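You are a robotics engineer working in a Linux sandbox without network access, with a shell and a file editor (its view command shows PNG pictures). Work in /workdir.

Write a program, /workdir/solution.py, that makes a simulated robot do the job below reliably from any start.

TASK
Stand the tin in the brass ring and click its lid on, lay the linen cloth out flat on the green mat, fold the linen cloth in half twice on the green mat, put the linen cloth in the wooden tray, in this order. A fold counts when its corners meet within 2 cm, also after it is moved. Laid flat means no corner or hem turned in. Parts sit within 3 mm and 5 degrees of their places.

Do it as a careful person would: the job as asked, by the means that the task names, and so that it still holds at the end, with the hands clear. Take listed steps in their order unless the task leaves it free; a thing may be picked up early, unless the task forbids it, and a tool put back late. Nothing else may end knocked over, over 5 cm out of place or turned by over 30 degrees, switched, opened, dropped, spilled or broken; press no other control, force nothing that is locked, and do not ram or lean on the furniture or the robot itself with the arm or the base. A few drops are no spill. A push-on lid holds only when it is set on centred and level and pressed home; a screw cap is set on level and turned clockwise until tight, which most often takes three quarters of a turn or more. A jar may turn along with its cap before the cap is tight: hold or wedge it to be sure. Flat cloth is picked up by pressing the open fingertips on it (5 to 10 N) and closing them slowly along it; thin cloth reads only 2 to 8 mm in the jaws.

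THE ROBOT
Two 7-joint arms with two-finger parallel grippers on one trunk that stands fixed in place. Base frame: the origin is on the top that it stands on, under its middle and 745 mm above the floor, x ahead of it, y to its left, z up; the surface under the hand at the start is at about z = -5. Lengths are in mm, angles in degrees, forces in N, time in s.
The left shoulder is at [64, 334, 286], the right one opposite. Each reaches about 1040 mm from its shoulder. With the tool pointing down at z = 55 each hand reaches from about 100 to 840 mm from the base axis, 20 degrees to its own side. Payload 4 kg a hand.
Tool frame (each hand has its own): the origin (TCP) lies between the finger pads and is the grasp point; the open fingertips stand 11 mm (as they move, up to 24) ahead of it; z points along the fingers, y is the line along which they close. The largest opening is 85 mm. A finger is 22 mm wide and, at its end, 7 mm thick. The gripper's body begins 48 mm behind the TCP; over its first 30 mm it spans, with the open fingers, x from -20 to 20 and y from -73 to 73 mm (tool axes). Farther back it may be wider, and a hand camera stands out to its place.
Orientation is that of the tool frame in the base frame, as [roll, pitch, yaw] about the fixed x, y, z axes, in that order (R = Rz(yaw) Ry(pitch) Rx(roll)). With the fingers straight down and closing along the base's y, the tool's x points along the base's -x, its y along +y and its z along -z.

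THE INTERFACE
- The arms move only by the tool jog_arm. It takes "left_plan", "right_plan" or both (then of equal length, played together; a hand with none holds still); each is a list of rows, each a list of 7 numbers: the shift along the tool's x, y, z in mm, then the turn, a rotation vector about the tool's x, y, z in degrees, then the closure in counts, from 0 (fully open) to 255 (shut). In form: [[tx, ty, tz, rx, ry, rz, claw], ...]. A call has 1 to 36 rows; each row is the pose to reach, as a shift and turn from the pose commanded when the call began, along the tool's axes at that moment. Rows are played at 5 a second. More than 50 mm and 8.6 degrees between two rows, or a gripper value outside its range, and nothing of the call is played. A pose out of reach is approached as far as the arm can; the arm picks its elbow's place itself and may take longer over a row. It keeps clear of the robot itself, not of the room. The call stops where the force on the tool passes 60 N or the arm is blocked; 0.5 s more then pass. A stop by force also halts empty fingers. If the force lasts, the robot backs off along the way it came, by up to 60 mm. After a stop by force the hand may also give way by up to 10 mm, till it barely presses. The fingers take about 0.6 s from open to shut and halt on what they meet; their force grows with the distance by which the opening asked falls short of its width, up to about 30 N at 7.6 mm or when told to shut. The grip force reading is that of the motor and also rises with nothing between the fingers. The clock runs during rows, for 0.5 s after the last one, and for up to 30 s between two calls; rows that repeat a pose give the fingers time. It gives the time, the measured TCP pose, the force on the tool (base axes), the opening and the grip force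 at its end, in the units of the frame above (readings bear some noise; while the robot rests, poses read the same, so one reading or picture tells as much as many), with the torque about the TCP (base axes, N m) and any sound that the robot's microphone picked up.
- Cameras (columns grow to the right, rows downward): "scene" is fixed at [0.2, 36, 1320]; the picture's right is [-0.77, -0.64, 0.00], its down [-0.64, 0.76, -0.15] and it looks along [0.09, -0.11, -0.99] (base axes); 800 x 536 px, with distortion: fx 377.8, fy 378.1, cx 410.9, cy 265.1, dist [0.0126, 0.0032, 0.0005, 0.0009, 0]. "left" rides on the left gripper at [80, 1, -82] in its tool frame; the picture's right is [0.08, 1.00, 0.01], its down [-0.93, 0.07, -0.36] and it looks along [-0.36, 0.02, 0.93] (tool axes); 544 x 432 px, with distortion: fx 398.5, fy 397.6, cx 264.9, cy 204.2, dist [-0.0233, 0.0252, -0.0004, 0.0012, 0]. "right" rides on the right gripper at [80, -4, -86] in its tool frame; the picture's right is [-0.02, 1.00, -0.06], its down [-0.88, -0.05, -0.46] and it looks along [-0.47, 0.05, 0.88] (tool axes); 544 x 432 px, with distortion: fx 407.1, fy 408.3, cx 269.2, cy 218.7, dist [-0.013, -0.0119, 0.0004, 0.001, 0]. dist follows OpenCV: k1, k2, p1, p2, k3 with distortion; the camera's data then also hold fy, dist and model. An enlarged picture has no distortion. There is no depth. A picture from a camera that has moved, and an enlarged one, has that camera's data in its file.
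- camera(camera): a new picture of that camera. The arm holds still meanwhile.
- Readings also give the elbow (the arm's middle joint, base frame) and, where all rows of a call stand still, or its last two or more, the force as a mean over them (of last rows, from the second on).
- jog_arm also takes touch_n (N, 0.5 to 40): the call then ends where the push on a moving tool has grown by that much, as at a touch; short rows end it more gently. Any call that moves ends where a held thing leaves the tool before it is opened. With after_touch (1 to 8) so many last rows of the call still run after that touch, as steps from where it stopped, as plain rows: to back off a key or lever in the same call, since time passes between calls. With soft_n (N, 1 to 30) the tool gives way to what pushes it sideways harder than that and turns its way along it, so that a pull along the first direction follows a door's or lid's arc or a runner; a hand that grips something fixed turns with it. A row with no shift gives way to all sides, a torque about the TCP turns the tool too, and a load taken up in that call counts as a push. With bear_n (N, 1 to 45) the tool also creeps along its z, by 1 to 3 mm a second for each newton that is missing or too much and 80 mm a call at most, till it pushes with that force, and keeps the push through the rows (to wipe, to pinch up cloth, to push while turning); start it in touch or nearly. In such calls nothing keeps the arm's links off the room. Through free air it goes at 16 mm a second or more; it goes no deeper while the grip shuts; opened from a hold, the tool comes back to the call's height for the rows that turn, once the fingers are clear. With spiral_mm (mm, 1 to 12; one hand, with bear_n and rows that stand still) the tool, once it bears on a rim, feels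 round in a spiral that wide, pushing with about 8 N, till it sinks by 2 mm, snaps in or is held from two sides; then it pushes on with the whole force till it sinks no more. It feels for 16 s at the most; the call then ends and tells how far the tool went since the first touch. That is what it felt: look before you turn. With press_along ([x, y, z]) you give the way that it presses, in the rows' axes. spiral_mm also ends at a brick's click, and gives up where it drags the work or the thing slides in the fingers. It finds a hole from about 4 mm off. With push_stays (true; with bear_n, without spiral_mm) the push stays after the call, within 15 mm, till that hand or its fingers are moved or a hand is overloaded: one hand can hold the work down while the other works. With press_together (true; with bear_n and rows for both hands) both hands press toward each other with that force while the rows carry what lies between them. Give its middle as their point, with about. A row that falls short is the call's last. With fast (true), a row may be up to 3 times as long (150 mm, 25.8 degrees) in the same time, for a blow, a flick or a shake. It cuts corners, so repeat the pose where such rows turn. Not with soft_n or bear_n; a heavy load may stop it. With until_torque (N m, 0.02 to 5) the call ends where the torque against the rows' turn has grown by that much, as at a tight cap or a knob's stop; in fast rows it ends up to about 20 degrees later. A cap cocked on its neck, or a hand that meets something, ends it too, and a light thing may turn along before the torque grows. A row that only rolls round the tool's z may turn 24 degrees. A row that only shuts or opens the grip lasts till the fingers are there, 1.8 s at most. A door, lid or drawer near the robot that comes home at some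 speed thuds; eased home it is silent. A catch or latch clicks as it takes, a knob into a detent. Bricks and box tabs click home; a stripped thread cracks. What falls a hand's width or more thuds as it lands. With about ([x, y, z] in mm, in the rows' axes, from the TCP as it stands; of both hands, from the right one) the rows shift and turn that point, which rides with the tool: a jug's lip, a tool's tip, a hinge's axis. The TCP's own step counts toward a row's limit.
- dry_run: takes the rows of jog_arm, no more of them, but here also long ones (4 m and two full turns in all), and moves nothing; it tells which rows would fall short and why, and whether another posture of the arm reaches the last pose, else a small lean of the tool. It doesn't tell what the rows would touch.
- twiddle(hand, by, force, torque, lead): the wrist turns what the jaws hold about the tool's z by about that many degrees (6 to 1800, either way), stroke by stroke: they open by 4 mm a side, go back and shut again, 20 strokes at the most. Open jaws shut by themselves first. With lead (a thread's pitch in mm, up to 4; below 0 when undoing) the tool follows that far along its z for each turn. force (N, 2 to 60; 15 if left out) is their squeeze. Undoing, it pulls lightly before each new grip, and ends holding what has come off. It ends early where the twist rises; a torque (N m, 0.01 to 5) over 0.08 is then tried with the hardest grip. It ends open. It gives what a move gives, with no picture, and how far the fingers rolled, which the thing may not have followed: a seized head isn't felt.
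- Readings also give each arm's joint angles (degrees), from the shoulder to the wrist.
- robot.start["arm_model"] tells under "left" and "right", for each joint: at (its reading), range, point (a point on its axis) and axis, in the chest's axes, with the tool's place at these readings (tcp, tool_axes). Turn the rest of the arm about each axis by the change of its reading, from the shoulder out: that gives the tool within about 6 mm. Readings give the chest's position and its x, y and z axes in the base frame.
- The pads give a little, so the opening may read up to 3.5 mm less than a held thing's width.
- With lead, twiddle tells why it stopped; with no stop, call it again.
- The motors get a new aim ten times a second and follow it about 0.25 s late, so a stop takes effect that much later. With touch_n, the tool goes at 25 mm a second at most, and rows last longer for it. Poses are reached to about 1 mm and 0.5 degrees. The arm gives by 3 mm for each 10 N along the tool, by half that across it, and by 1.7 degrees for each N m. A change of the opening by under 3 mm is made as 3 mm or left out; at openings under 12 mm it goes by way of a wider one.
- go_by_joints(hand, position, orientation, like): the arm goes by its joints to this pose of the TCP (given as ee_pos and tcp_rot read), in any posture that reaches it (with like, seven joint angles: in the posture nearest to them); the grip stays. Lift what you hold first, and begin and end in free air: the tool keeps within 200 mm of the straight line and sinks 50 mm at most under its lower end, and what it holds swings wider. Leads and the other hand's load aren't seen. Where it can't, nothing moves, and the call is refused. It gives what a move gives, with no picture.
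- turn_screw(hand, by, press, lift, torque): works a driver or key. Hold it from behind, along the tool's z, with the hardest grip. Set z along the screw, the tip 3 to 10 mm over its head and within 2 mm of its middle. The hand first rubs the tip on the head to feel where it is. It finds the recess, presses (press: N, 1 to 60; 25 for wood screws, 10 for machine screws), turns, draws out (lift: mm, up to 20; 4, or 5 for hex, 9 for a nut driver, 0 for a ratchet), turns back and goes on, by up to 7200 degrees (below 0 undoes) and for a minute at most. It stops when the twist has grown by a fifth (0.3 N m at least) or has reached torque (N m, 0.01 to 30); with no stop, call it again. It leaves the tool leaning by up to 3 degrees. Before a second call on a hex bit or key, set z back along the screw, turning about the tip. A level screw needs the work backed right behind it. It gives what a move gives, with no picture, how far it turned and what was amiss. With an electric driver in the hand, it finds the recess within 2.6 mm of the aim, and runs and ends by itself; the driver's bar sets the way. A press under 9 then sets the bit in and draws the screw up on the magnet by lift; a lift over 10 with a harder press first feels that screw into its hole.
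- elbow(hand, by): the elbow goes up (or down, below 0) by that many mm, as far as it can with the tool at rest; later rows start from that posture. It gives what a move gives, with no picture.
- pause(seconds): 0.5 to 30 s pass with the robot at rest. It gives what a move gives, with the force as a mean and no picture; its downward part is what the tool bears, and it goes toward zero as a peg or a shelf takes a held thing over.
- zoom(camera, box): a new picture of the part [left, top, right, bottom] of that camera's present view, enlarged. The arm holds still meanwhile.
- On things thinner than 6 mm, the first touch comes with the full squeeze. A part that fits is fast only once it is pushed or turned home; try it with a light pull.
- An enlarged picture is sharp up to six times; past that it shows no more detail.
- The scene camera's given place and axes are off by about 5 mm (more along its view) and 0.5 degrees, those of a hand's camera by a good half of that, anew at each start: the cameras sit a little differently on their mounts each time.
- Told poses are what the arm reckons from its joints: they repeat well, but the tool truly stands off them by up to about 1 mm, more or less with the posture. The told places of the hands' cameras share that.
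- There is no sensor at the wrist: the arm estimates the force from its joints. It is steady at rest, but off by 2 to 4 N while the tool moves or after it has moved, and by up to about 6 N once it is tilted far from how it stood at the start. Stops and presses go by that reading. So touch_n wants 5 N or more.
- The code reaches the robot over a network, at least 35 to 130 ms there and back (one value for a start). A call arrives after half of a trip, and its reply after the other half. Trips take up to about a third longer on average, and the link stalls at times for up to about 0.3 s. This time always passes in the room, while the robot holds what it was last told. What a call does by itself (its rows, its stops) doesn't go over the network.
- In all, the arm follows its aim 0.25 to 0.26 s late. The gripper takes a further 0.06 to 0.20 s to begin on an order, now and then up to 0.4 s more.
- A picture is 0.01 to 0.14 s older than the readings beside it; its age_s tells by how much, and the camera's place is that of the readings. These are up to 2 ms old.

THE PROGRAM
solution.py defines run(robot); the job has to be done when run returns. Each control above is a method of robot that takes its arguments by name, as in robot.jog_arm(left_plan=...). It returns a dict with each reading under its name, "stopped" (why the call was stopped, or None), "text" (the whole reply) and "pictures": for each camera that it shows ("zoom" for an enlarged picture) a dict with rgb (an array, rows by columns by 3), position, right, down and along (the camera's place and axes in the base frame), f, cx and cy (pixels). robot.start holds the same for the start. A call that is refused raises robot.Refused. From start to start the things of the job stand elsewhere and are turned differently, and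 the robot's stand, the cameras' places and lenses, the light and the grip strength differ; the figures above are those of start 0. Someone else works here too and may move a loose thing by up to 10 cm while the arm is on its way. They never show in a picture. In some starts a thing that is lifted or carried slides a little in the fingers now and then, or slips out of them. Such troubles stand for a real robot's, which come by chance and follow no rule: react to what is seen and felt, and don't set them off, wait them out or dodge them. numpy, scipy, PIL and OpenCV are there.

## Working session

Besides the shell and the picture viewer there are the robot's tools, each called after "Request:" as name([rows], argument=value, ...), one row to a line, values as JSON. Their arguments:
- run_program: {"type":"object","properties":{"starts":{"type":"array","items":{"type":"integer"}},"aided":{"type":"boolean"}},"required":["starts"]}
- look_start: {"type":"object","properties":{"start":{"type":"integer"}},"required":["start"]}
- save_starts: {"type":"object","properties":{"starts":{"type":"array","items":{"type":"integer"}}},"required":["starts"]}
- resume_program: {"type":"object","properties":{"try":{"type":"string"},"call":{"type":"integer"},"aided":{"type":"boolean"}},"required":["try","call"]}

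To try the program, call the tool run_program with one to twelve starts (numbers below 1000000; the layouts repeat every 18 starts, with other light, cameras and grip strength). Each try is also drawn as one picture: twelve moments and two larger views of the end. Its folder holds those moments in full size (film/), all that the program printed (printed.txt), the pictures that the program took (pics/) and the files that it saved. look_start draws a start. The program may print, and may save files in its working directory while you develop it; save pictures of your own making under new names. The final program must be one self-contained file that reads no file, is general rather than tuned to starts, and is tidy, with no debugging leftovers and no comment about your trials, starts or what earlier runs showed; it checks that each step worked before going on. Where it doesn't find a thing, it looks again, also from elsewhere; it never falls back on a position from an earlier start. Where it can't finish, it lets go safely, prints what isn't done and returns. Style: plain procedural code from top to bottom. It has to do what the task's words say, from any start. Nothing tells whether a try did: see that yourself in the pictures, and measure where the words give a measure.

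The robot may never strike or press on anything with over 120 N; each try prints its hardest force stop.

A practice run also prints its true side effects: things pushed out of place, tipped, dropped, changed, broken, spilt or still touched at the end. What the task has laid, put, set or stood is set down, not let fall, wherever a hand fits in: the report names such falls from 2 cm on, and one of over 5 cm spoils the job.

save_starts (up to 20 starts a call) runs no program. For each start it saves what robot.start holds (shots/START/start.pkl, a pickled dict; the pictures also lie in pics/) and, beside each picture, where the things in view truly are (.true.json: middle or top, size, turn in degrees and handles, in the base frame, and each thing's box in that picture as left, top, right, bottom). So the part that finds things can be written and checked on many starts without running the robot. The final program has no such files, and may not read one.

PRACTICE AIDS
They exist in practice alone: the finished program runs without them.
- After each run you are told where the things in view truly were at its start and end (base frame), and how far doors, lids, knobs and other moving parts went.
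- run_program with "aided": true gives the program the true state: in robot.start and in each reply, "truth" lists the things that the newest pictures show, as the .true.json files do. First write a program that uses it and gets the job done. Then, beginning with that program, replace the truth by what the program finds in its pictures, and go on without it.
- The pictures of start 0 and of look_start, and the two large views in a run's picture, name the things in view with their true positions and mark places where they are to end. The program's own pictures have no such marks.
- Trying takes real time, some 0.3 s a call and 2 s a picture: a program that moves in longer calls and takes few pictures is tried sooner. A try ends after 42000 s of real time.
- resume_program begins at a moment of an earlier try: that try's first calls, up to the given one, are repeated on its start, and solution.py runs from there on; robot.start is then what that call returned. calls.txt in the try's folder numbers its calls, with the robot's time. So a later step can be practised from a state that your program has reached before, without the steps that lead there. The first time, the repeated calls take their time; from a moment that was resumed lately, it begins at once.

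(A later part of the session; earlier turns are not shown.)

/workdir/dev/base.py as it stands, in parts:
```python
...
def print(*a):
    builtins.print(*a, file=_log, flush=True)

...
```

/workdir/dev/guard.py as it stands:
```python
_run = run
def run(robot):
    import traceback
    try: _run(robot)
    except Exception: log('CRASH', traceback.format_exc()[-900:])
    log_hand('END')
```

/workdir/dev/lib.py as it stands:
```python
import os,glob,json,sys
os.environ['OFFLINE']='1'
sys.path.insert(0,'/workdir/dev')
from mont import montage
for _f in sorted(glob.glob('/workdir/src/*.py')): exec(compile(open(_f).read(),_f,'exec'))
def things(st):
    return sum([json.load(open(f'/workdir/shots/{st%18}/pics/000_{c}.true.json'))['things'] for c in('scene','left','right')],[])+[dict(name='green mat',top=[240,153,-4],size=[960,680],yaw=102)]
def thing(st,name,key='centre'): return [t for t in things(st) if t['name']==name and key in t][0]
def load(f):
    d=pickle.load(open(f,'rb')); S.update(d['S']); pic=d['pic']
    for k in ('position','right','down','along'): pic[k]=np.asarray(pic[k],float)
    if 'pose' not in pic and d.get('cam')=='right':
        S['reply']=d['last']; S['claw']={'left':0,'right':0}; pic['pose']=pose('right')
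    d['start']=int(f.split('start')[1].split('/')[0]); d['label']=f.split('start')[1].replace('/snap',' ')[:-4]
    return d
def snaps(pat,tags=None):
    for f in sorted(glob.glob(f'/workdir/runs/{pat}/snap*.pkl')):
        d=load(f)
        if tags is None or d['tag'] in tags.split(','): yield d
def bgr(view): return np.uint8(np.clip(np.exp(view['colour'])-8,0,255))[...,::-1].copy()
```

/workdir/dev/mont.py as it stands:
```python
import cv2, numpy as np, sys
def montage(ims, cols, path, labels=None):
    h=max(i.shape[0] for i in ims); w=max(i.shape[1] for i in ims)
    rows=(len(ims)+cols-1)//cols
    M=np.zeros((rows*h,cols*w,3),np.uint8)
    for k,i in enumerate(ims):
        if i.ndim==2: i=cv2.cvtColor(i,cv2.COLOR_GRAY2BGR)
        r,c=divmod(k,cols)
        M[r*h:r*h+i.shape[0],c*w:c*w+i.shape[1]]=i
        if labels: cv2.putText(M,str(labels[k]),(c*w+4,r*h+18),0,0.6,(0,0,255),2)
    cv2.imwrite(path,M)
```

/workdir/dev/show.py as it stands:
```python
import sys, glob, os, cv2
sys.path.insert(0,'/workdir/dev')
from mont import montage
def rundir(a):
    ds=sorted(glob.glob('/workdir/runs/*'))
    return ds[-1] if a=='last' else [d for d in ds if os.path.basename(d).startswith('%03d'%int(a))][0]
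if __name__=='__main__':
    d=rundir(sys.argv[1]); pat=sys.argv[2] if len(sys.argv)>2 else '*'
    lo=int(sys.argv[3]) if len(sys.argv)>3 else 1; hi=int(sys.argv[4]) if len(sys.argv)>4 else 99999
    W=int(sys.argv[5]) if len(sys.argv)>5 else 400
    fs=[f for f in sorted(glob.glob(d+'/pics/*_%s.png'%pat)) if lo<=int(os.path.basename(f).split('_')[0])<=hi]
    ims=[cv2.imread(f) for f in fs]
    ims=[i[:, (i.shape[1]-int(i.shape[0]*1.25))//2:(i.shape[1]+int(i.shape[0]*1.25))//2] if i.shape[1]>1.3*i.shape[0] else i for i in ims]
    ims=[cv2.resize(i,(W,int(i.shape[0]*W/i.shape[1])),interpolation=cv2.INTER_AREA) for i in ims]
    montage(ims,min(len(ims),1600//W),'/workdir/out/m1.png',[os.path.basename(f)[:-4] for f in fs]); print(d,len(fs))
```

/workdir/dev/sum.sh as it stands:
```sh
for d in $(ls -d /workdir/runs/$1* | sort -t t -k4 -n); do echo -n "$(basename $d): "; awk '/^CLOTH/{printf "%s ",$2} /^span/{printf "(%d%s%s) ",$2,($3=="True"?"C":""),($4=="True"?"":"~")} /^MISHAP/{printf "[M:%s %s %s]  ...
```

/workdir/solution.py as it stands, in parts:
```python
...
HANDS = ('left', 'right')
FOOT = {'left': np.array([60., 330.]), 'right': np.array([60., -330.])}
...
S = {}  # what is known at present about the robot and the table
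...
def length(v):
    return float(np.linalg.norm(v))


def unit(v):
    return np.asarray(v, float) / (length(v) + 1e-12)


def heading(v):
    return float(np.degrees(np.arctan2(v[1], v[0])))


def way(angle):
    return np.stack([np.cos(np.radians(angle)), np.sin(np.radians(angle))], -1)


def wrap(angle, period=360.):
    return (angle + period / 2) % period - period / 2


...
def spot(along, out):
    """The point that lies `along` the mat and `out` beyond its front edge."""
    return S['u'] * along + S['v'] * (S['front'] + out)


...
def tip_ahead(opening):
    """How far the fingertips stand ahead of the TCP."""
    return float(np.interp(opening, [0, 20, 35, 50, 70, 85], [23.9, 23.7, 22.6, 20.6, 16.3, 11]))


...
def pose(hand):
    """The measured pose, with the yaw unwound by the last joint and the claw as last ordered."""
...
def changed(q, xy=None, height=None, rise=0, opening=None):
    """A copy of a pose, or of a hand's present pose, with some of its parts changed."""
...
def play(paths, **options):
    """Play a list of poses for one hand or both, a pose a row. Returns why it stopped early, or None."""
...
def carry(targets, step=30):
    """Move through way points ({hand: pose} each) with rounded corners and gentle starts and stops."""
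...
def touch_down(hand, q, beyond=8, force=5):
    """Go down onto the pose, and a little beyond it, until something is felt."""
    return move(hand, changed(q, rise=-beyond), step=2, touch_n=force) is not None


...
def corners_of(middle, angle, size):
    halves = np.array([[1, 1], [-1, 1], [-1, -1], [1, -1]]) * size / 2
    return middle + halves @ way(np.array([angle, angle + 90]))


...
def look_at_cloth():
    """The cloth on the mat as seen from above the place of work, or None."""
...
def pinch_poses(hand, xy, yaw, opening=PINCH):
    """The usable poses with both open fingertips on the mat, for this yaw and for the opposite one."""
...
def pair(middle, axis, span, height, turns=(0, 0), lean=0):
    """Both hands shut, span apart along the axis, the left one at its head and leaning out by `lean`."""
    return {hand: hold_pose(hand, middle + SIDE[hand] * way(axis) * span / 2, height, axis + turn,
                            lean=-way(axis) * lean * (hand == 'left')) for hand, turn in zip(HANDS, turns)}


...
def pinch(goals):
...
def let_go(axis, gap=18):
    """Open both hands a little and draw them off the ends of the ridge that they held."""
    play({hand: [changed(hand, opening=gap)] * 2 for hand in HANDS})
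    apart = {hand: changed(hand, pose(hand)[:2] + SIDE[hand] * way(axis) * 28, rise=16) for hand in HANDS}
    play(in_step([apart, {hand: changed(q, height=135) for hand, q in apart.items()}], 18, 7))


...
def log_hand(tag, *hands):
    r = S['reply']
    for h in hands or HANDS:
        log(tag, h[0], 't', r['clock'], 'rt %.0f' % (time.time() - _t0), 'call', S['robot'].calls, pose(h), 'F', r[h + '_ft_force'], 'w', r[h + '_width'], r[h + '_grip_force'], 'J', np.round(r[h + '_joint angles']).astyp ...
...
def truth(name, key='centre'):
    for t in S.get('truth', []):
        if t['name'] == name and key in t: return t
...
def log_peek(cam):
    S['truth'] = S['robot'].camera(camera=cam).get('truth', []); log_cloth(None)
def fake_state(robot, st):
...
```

View /workdir/out/m1.png

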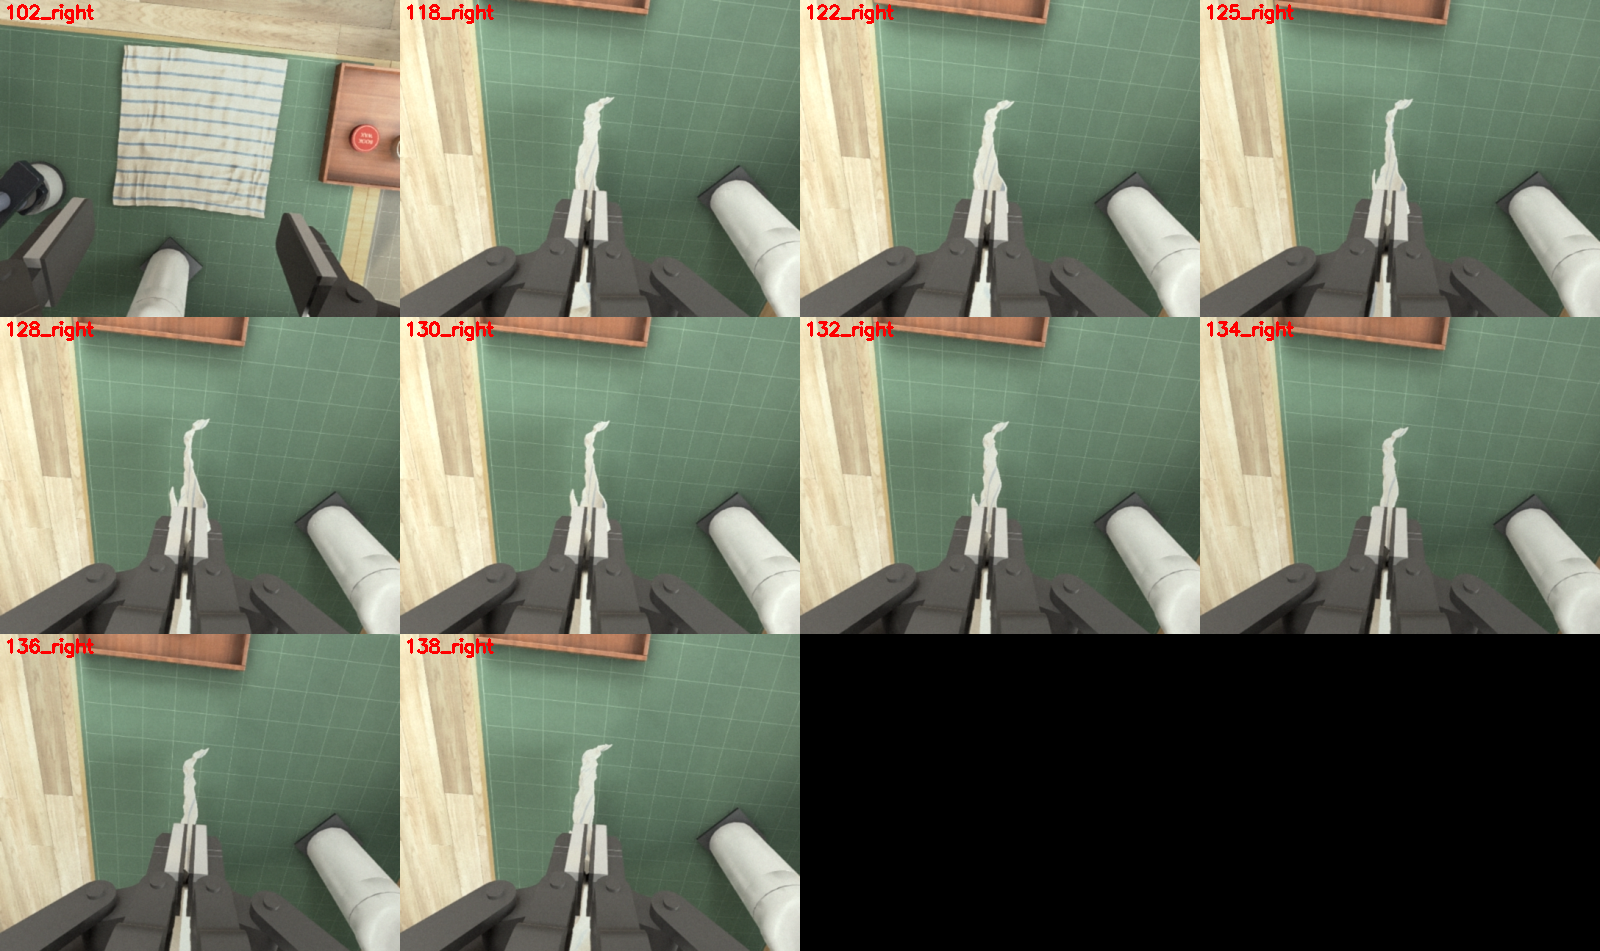

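```bash
cd /workdir; sh dev/sum.sh 023; cd dev; python3 cl_view.py '023*' 8 0:8 270
```

```text
023_start0: tin lid lid lid lid lid lid <<    raise GiveUp('the lid would not click on')>> <<<run_path>.GiveUp: the lid would not click on>> t=229.3 rt=182
023_start10: tin lid 0.23 F 0.22 (219) 0.31 SH [M:move with stopped] 0.31 SH 0.23 (273) 0.29 (227) 0.25 PB 0.31 (258) 0.63 PB 0.73 (318C) 0.64 PB 0.91 (284C) <<    raise GiveUp('the cloth would not lie flat')>> <<<run_path>.GiveUp: the cloth would not lie flat>> t=711.2 rt=1340
023_start16: tin lid 0.25 F 0.22 (338) 0.44 SH 0.27 (321) 0.4 (320) 0.57 PB 0.58 (303) 0.82 PB 0.85 (294) 0.76 (310) 0.73 (311C) 0.75 PB <<    raise GiveUp('the cloth would not lie flat')>> <<<run_path>.GiveUp: the cloth would not lie flat>> t=763.7 rt=1430
023_start17: tin lid 0.29 F 0.4 (199) 0.51 [M:cloth slipped hand] 0.35 [M:cloth slipped hand] 0.45 (276) 0.62 (312) 0.82 (256) 0.79 (303C) 0.73 PB 0.77 (310C) 0.72 PB 0.98 F <<    raise GiveUp('the cloth would not lie flat')>> <<<run_path>.GiveUp: the cloth would not lie flat>> t=693.6 rt=1295
023_start2: tin lid lid lid lid lid lid <<    raise GiveUp('the lid would not click on')>> <<<run_path>.GiveUp: the lid would not click on>> t=242.9 rt=190
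023_start3: tin lid 0.27 F [M:fingers got cloth] 0.27 F 0.36 (371~) 0.32 SH 0.23 (227) 0.69 PB 0.72 (294) 0.61 PB 0.75 (257) 0.7 PB 0.73 (278C) 0.77 PB <<    raise GiveUp('the cloth would not lie flat')>> <<<run_path>.GiveUp: the cloth would not lie flat>> t=654.4 rt=1138
023_start4: tin <<    raise GiveUp('the %s was not found' % name)>> <<<run_path>.GiveUp: the ring was not found>> t=129.5 rt=103
023_start5: tin <<    raise GiveUp('the %s was not found' % name)>> <<<run_path>.GiveUp: the ring was not found>> t=130.2 rt=101
023_start7: tin <<    raise GiveUp('the %s was not found' % name)>> <<<run_path>.GiveUp: the ring was not found>> t=187.3 rt=144
023_start9: tin lid 0.26 F 0.36 (227) 0.46 (210) 0.48 (216) 0.52 (235) 0.73 (287) 0.73 <<    raise GiveUp('a pose is out of the %s arm\'s reach' % hand)>> <<<run_path>.GiveUp: a pose is out of the left arm's reach>> t=474.1 rt=870
```

View /workdir/out/m1.png

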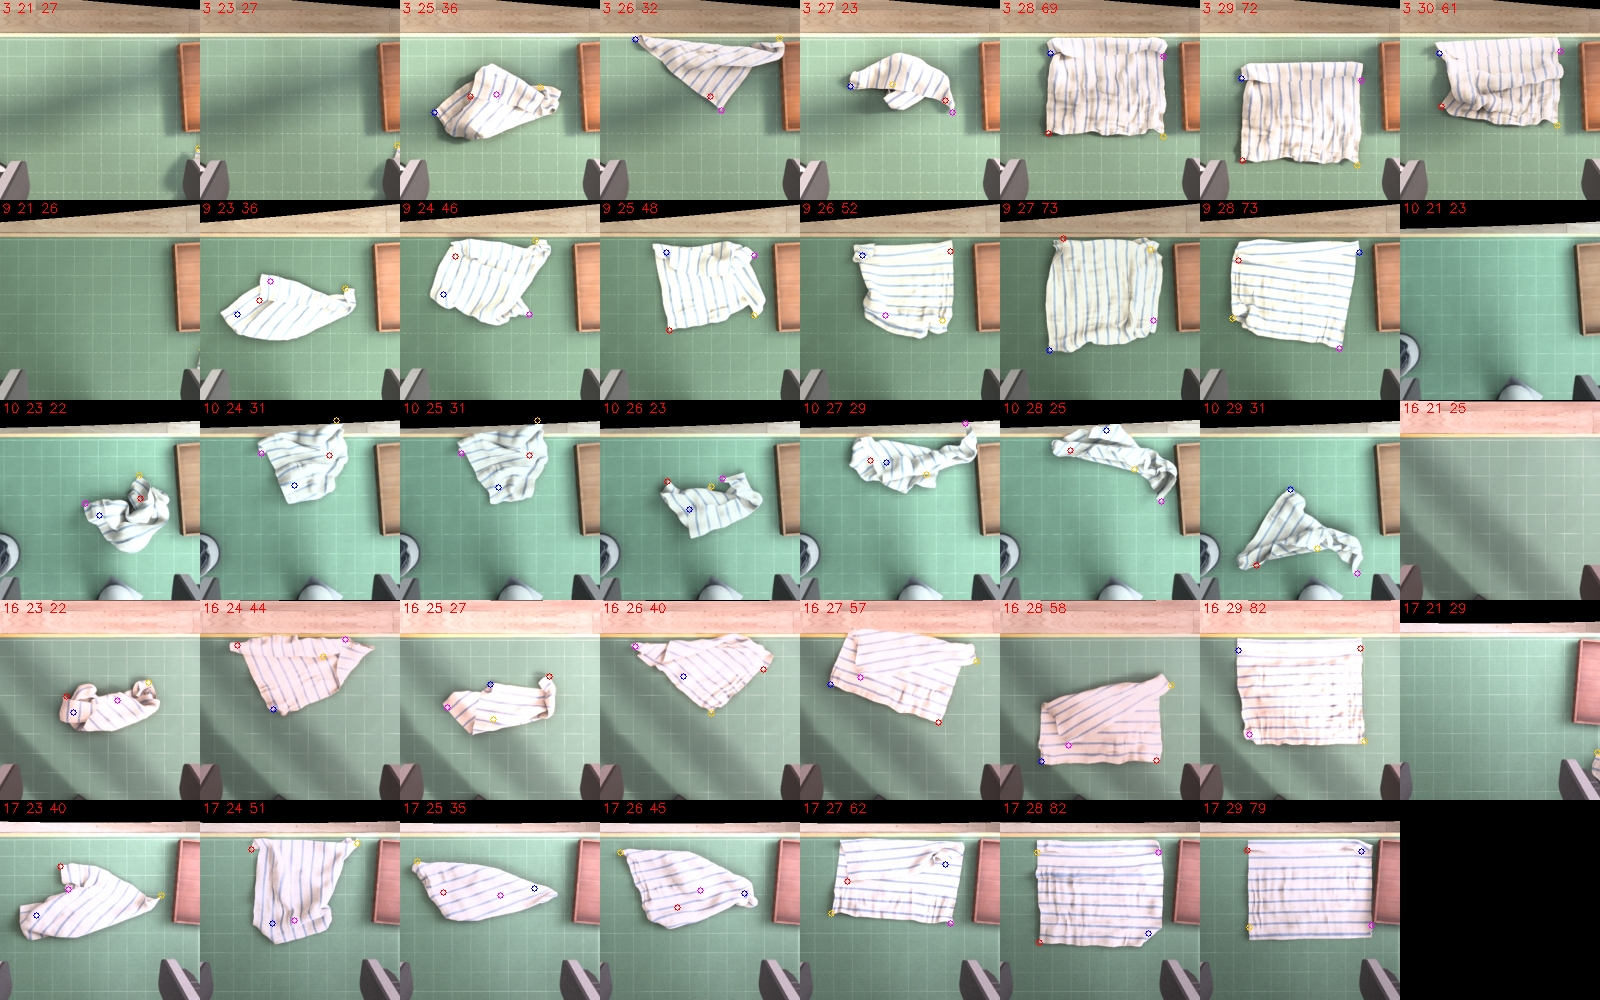

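View /workdir/start0/pics/000_scene.png

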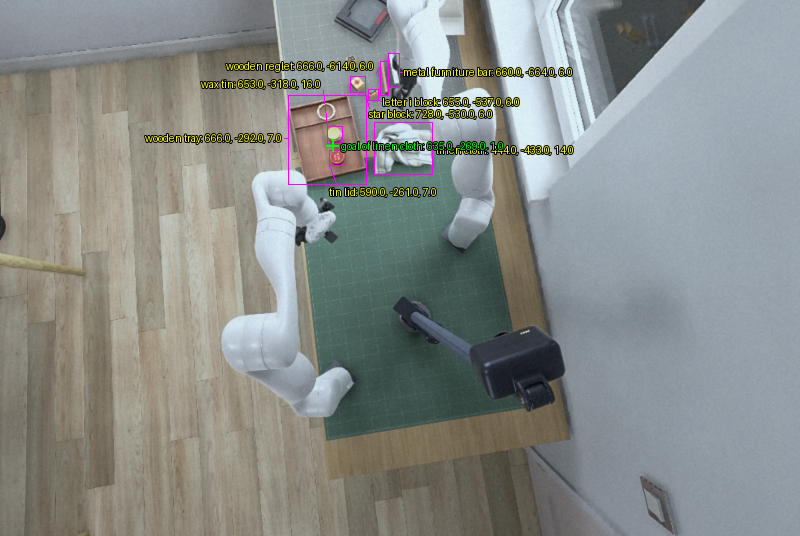

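```bash
cd /workdir/dev; python3 cl_view.py '023_start3,023_start10,023_start16,023_start17' 4 -4: 230
```

```text
(no output)
```

View /workdir/out/m1.png

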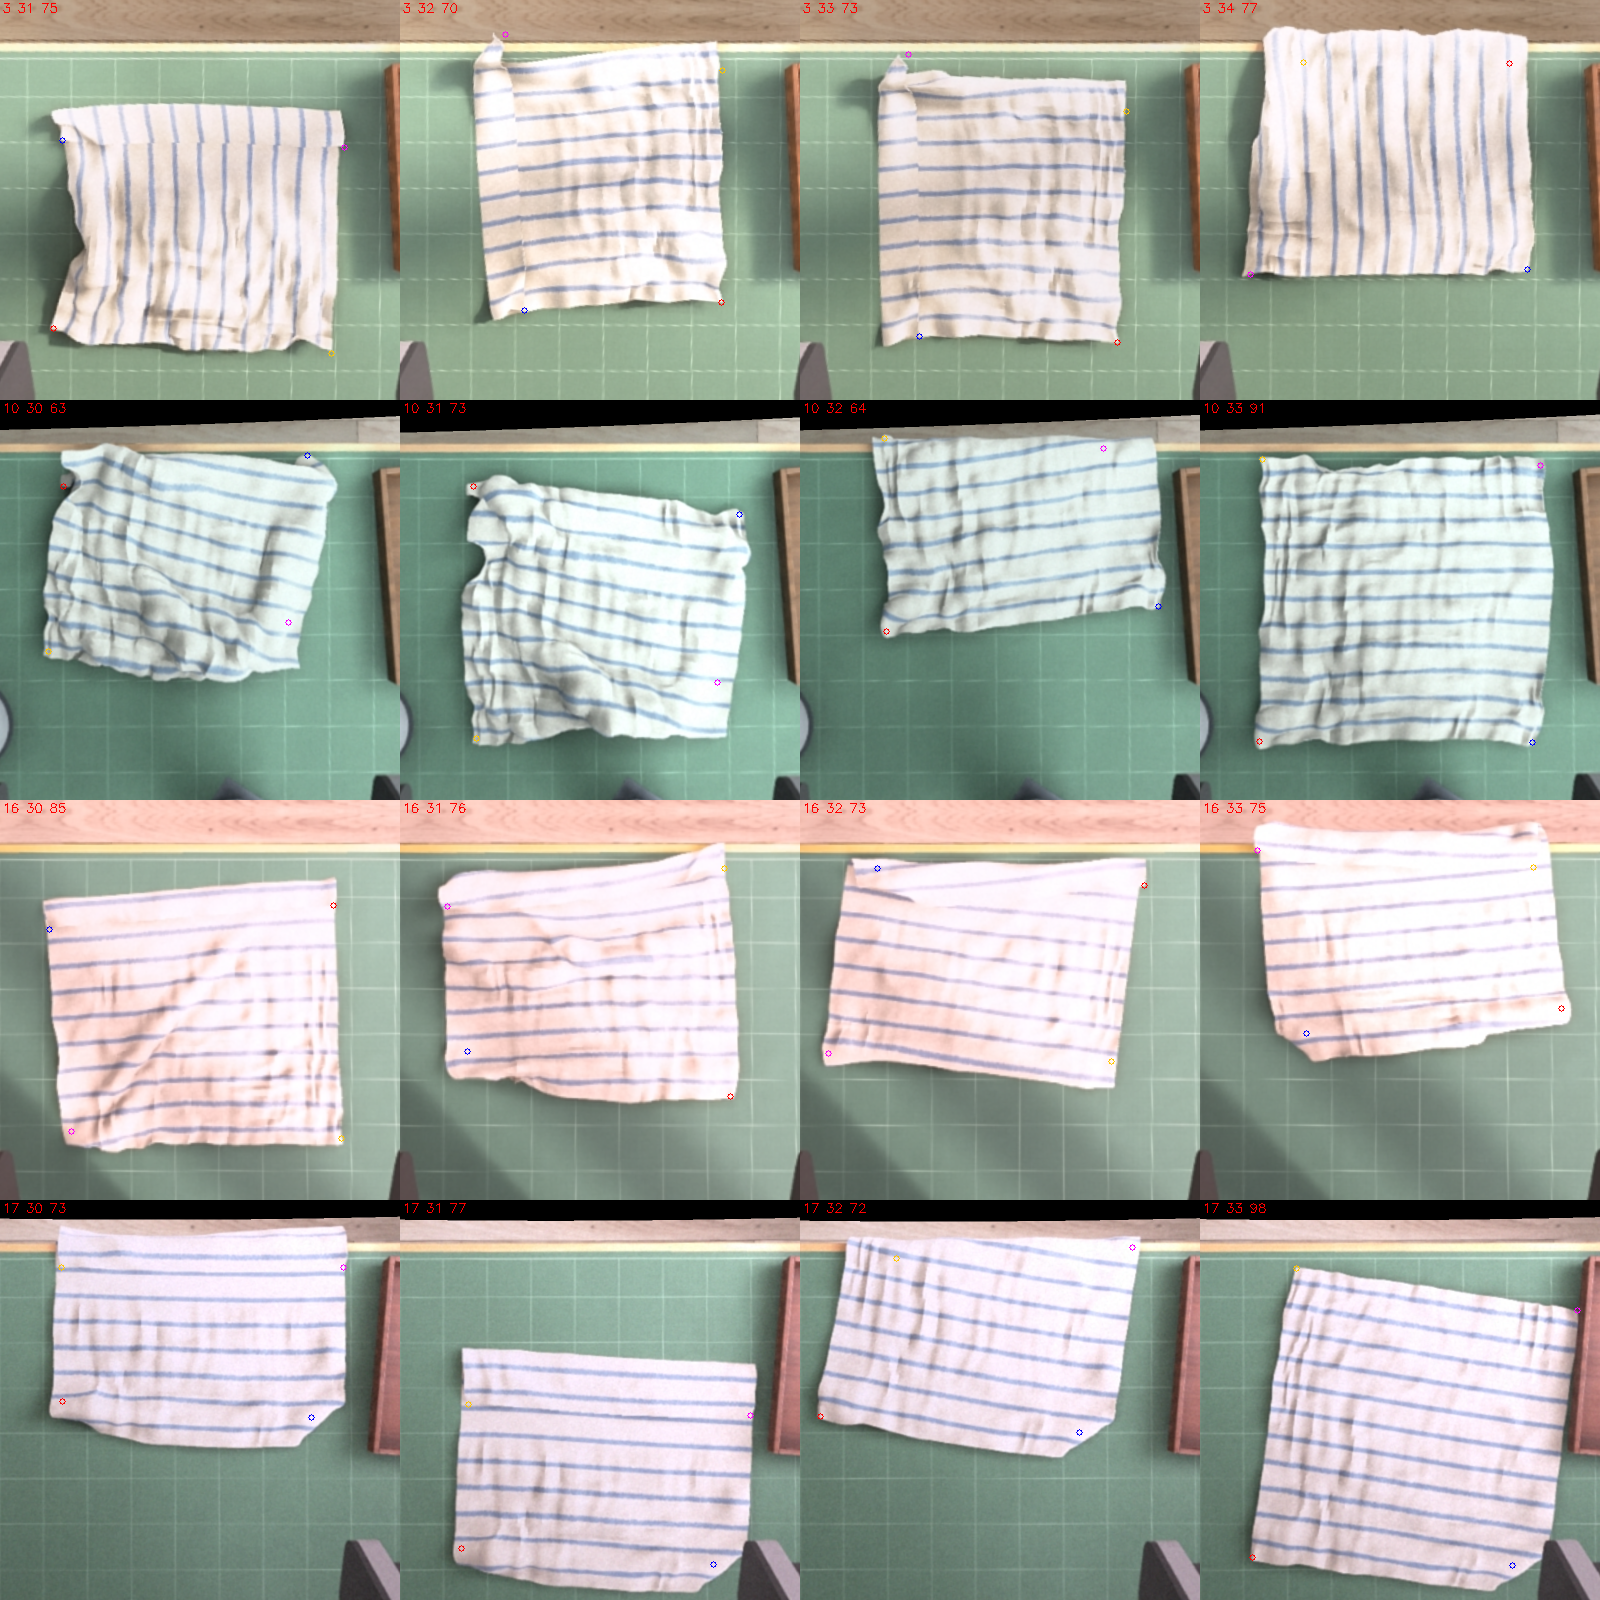

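```bash
cd /workdir; cat > dev/geo2.py <<'E'
from lib import *
for st in range(18):
    m=thing(st,'green mat','top'); t=thing(st,'wooden tray')
    u,v=way(m['yaw']),way(m['yaw']-90); c=np.array(m['top'][:2]); F=c@v+340
    tc=corners_of(np.array(t['centre'][:2]),t['yaw'],np.array(t['size'][:2]))
    work=max((tc@u).max()+195,FOOT['right']@u-50)
    f=lambda p:(int(p@u-work),int(p@v-F))
    print(st,'yaw',round(m['yaw']),'F',round(F),'work',round(work),'pole',f(np.zeros(2)),'Lfoot',f(FOOT['left']),'Rfoot',f(FOOT['right']),'tray end',int((tc@u).max()-work),'mat end',int(c@u-480-work), 'tray turn', round(wrap(t['yaw']-m['yaw'],90)))
E
cd dev; python3 geo2.py
cd /workdir; cat > dev/x3.py <<'E'
def hem(rear):
    P = np.array(truth('linen cloth')['own_corners'])[:, :2]
    P = P[np.argsort(P @ S['v'])]; P = P[:2] if rear else P[2:]
    D, A = P[np.argsort(P @ S['u'])]
    e = unit(A - D); f = way(heading(e) - 90) * (1 if rear else -1)
    return A - e * 13 + f * 33, D + e * 13 + f * 33, heading(e)
def ungather(direction, slide, press=1.5):
    for hand in HANDS: touch_down(hand, changed(hand, height=tip_ahead(0)))
    log_hand('touched')
    rows = {}
    for hand in HANDS:
        q = pose(hand)
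        rows[hand] = [changed(q, q[:2] + direction * (w / 2 + s), rise=tip_ahead(w) - tip_ahead(0) - press, opening=w) for w, s in [(0, 0), (13, 0), (20, 0), (28, 0), (35, 0), (42, 0)] + [(42, s) for s in np.arange(6, slide + 1, 6)]]
    play(rows); log_hand('opened'); log_peek('right')
    play({hand: [changed(hand, rise=up) for up in (0, 3, 20, 50, 80, 110)] for hand in HANDS})
def M1(variant):
    U = heading(S['u']); l, r, axis = hem(True)
    pinch({h: min(pinch_poses(h, p, axis), key=lambda q: abs(q[3] - axis)) for h, p in zip(HANDS, (l, r))})
    turns = [pose(h)[3] - axis for h in HANDS]
    span = length(l - r) - 2; m = (l + r) / 2
    P = lambda out, height: pair(spot(S['work'], out), U, span, height, turns)
    carry([pair(m, axis, span, 40, turns), P(-180, 320), P(80, 320), P(80, 70)], 38)
    carry([P(-280, 55), P(-292, 25), P(-290, 8)], 25)
    log_peek('right')
    if variant == 0: ungather(-S['v'], 0)
    else: let_go(U, 36)
    look_at_cloth()
def run(robot):
    fake_state(robot, 14)
    look_at_cloth()
    M1(0); M1(1)
E
cat src/*.py dev/x3.py dev/guard.py > solution.py
```

```text
0 yaw 139 F 350 work -312 pole (311, -349) Lfoot (482, -61) Rfoot (50, -559) tray end -224 mat end -293 tray turn 5
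1 yaw 134 F 357 work -266 pole (266, -357) Lfoot (461, -85) Rfoot (-12, -543) tray end -195 mat end -280 tray turn 0
2 yaw 132 F 377 work -296 pole (296, -377) Lfoot (501, -111) Rfoot (11, -553) tray end -195 mat end -350 tray turn -7
3 yaw 145 F 389 work -288 pole (288, -389) Lfoot (428, -84) Rfoot (50, -625) tray end -205 mat end -307 tray turn 4
4 yaw 129 F 358 work -344 pole (344, -357) Lfoot (562, -103) Rfoot (50, -518) tray end -246 mat end -317 tray turn -1
5 yaw 130 F 316 work -341 pole (341, -315) Lfoot (555, -57) Rfoot (50, -482) tray end -261 mat end -333 tray turn 1
6 yaw 142 F 367 work -300 pole (300, -367) Lfoot (456, -70) Rfoot (50, -590) tray end -296 mat end -381 tray turn -4
7 yaw 132 F 336 work -289 pole (288, -335) Lfoot (493, -70) Rfoot (3, -511) tray end -195 mat end -281 tray turn 3
8 yaw 123 F 337 work -331 pole (330, -336) Lfoot (574, -106) Rfoot (21, -465) tray end -195 mat end -303 tray turn 4
9 yaw 121 F 398 work -336 pole (335, -398) Lfoot (587, -176) Rfoot (21, -516) tray end -195 mat end -286 tray turn 3
10 yaw 123 F 312 work -266 pole (266, -312) Lfoot (510, -82) Rfoot (-43, -441) tray end -195 mat end -300 tray turn 5
11 yaw 128 F 359 work -341 pole (340, -359) Lfoot (563, -108) Rfoot (43, -515) tray end -195 mat end -272 tray turn 3
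12 yaw 128 F 296 work -330 pole (329, -296) Lfoot (552, -45) Rfoot (32, -452) tray end -195 mat end -263 tray turn -4
13 yaw 123 F 332 work -309 pole (309, -331) Lfoot (553, -101) Rfoot (0, -461) tray end -195 mat end -295 tray turn -3
14 yaw 129 F 329 work -344 pole (344, -329) Lfoot (562, -75) Rfoot (50, -490) tray end -257 mat end -339 tray turn -1
15 yaw 138 F 374 work -315 pole (315, -374) Lfoot (491, -89) Rfoot (50, -579) tray end -227 mat end -304 tray turn 2
16 yaw 125 F 355 work -355 pole (354, -354) Lfoot (590, -116) Rfoot (50, -494) tray end -326 mat end -325 tray turn 0
17 yaw 102 F 607 work -101 pole (100, -606) Lfoot (410, -479) Rfoot (-234, -616) tray end -195 mat end -279 tray turn -5
```

Request:
resume_program(try="010", call=72, aided=true)

```text
refused: try: one of 022_start0, 023_start5, 023_start4, 023_start7, 023_start0, 023_start2, 023_start9, 023_start3, 023_start17, 023_start10, 023_start16, 024_start14
```

```bash
cd /workdir; cut -c1-170 runs/025*/log.txt | grep -v snap; python3 dev/show.py 25 right 98 999 400
```

```text
cut: 'runs/025*/log.txt': No such file or directory
Traceback (most recent call last):
  File "/workdir/dev/show.py", line 8, in <module>
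    d=rundir(sys.argv[1]); pat=sys.argv[2] if len(sys.argv)>2 else '*'
  File "/workdir/dev/show.py", line 6, in rundir
    return ds[-1] if a=='last' else [d for d in ds if os.path.basename(d).startswith('%03d'%int(a))][0]
                                    ~~~~~~~~~~~~~~~~~~~~~~~~~~~~~~~~~~~~~~~~~~~~~~~~~~~~~~~~~~~~~~~~^^^
IndexError: list index out of range
```

View /workdir/out/m1.png

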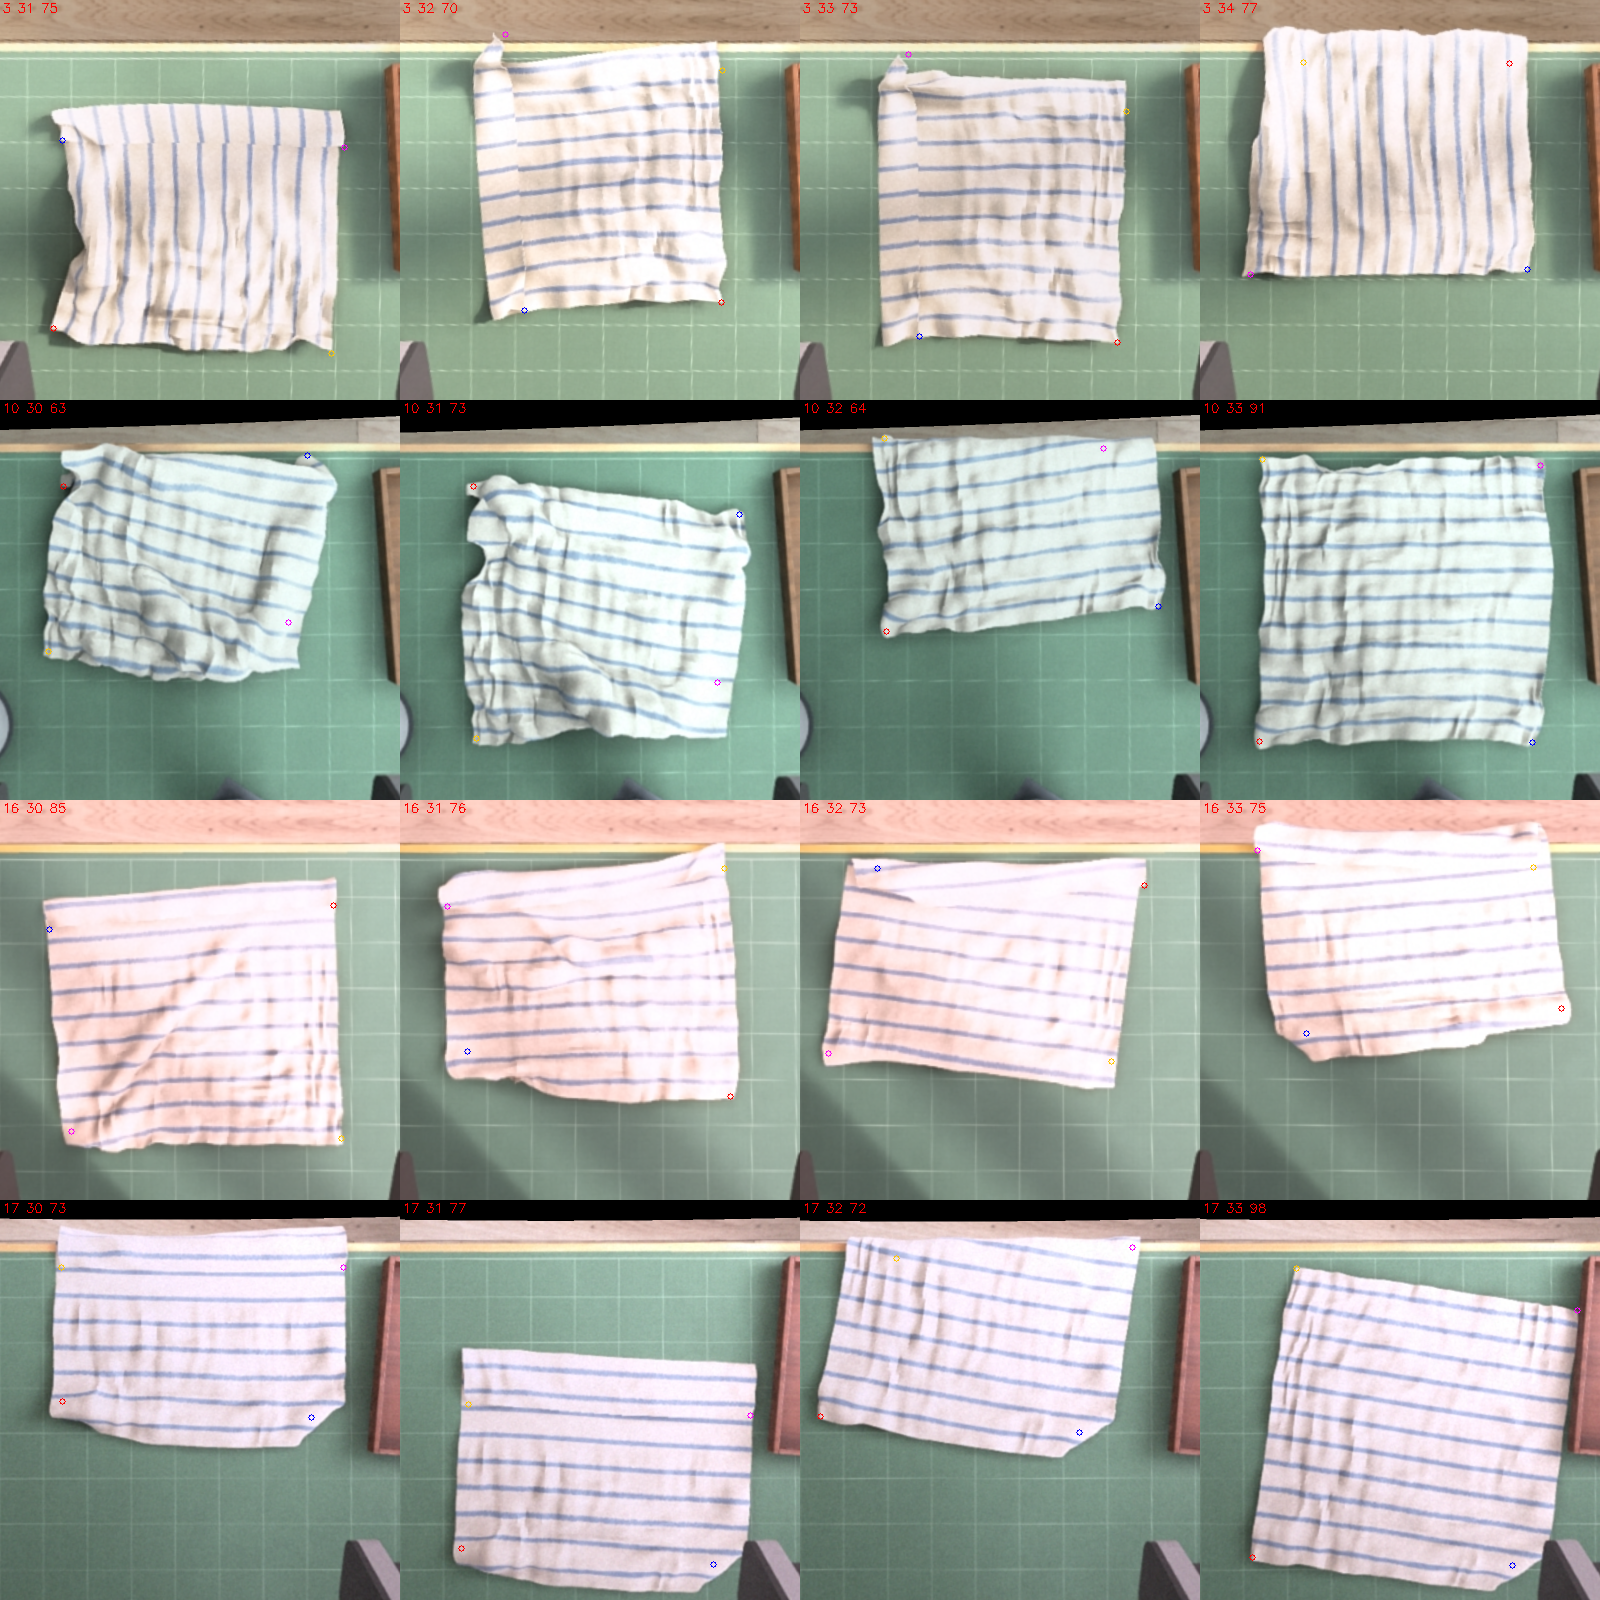

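Request:
resume_program(try="024_start14", call=72, aided=true)

```text
start 14: the program ran to its end; ended at 284 s after 44 calls; force stops 0; side effects: none; picture: runs/025_start14/film.png
truly, at the start (base frame, mm): wooden tray middle [628.0, -475.0, 7.0], turned 128.0 degrees; wax tin middle [608.0, -502.0, 17.0], turned 128.0 degrees; tin lid middle [560.0, -424.0, 7.0], turned 128.0 degrees; linen cloth middle [424.0, -641.0, 14.0], its own corners [[449.0, -617.0, -5.0], [435.0, -523.0, 13.0], [332.0, -717.0, -5.0], [484.0, -691.0, -5.0]], 27% lying open; green mat top [120.0, -165.0, -6.0], turned 129.0 degrees; wooden tray top [603.0, -443.0, 1.0], turned 128.0 degrees; letter i block middle [537.0, -673.0, 5.0], turned 84.0 degrees; wooden reglet middle [556.0, -779.0, 4.0], turned 129.0 degrees; spring quoin middle [439.0, -847.0, 11.0], turned -180.0 degrees; metal furniture bar middle [533.0, -862.0, 5.0], turned 114.0 degrees; star block middle [679.0, -723.0, 7.0], turned 141.0 degrees; letter b block middle [673.0, -828.0, 6.0], turned 89.0 degrees
truly, at the end (base frame, mm): wooden tray middle [628.0, -475.0, 7.0], turned 128.0 degrees; wax tin middle [608.0, -502.0, 17.0], turned 128.0 degrees; tin lid middle [560.0, -424.0, 7.0], turned 128.0 degrees; linen cloth middle [343.0, -167.0, -5.0], its own corners [[578.0, -198.0, -5.0], [317.0, -393.0, -5.0], [116.0, -144.0, -5.0], [367.0, 64.0, -3.0]], 97% lying open; green mat top [120.0, -165.0, -6.0], turned 129.0 degrees; wooden tray top [603.0, -443.0, 1.0], turned 128.0 degrees
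```

```bash
cd /workdir; rm -f out/m1.png; cut -c1-170 runs/025*/log.txt | grep -v snap; python3 dev/show.py 25 right 98 999 400
```

```text
CLOTH 0.99 top 5 [[-158, -19, 1], [-149, -354, 1], [178, -353, 1], [177, -18, 3]]
   seen [341.0, 332.0, 340.0, 339.0] wavy 5.4 blunt 3.0 hidden 59 [[181, -7], [187, -347], [-145, -348], [-159, -8]]
down l t 202.7 rt 20 call 12 [120.1, -134.3, 18.2, 128.9, 0.1, -0.2, 129.0] F [-0.6, -1.1, 1.8] w 41.4 0.0 J [82, 44, 0, 102, 1, 34, -32]
down r t 202.7 rt 20 call 12 [309.1, -369.2, 18.5, 128.7, -1.8, 2.3, 129.0] F [1.1, -0.2, 1.0] w 42.2 0.1 J [-13, 33, -1, 141, -7, 9, -33]
pinch l t 206.2 rt 32 call 13 [120.1, -135.1, 19.9, 129.0, 0.0, -0.5, 255.0] F [-1.1, -1.2, 6.4] w 1.9 32.3 J [82, 44, -1, 102, 1, 34, -32]
pinch r t 206.2 rt 32 call 13 [309.5, -368.5, 20.4, 128.7, -1.8, 2.3, 255.0] F [1.8, 0.4, 4.6] w 1.9 31.4 J [-12, 32, -1, 140, -7, 9, -33]
CLOTH 0.93 top 24 [[-172, -5, 1], [-162, -305, 1], [163, -305, 1], [165, -5, 3]]
touched l t 221.3 rt 90 call 18 [153.2, -126.8, 20.2, 129.3, -0.0, 0.2, 255.0] F [-0.5, 1.2, 2.4] w 1.9 31.5 J [84, 44, 9, 102, -10, 35, -18]
touched r t 221.3 rt 90 call 18 [342.5, -359.0, 20.9, 128.9, 0.0, 0.0, 255.0] F [0.1, 1.6, 1.6] w 1.9 31.6 J [-6, 33, 0, 137, 0, 10, -45]
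opened l t 223.1 rt 96 call 19 [137.0, -140.1, 17.9, 129.3, 0.1, 0.1, 129.0] F [0.2, 1.4, 6.6] w 42.9 0.3 J [86, 45, 9, 100, -11, 36, -21]
opened r t 223.1 rt 96 call 19 [325.3, -372.4, 18.2, 129.0, 0.1, 0.1, 129.0] F [1.0, 0.6, 3.3] w 42.5 0.7 J [-10, 33, 0, 140, 2, 7, -43]
CLOTH 0.99 top 7 [[-172, -7, 1], [-162, -343, 1], [163, -345, 1], [165, -8, 3]]
CLOTH 0.99 top 8 [[-172, -9, 1], [-161, -342, 1], [163, -342, 2], [165, -8, 3]]
   seen [331.0, 331.0, 334.0, 340.0] wavy 6.6 blunt 0.2 hidden 347 [[168, -3], [172, -334], [-159, -338], [-172, -3]]
down l t 253.7 rt 124 call 33 [137.5, -137.9, 17.9, 129.1, 0.2, -0.1, 129.0] F [-1.0, -1.3, 1.8] w 42.5 0.0 J [80, 44, 0, 101, 1, 35, -30]
down r t 253.7 rt 124 call 33 [326.0, -370.7, 18.5, 128.7, -1.7, 2.2, 129.0] F [-0.1, 0.7, 0.8] w 42.5 0.0 J [-12, 33, -1, 138, -8, 11, -33]
pinch l t 257.5 rt 136 call 34 [137.3, -138.6, 19.7, 129.0, 0.1, -0.2, 255.0] F [0.7, 0.0, 2.9] w 1.9 32.0 J [80, 44, 0, 101, 1, 35, -30]
pinch r t 257.5 rt 136 call 34 [326.7, -370.8, 20.4, 129.0, -1.6, 2.2, 255.0] F [1.4, 1.3, 5.0] w 1.9 32.1 J [-12, 33, 0, 138, -8, 12, -32]
CLOTH 0.93 top 24 [[-173, -5, 1], [-162, -305, 1], [160, -306, 3], [163, -4, 3]]
CLOTH 0.97 top 14 [[-173, -5, 1], [-161, -330, 1], [159, -330, 1], [163, -4, 3]]
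   seen [322.0, 331.0, 327.0, 341.0] wavy 4.9 blunt 2.8 hidden 345 [[167, -3], [171, -325], [-160, -330], [-174, -3]]
END l t 284.3 rt 185 call 44 [450.2, 400.6, 231.4, 129.3, -0.1, 0.2, 0.0] F [0.2, 0.9, 0.1] w 85.1 0.1 J [-11, 16, 0, 102, 0, 62, 61]
END r t 284.3 rt 185 call 44 [297.9, -198.4, 449.6, 219.0, 12.2, 12.5, 0.0] F [1.3, -0.6, -0.7] w 85.1 0.0 J [20, -17, 0, 97, -8, 85, 19]
/workdir/runs/025_start14 6
```

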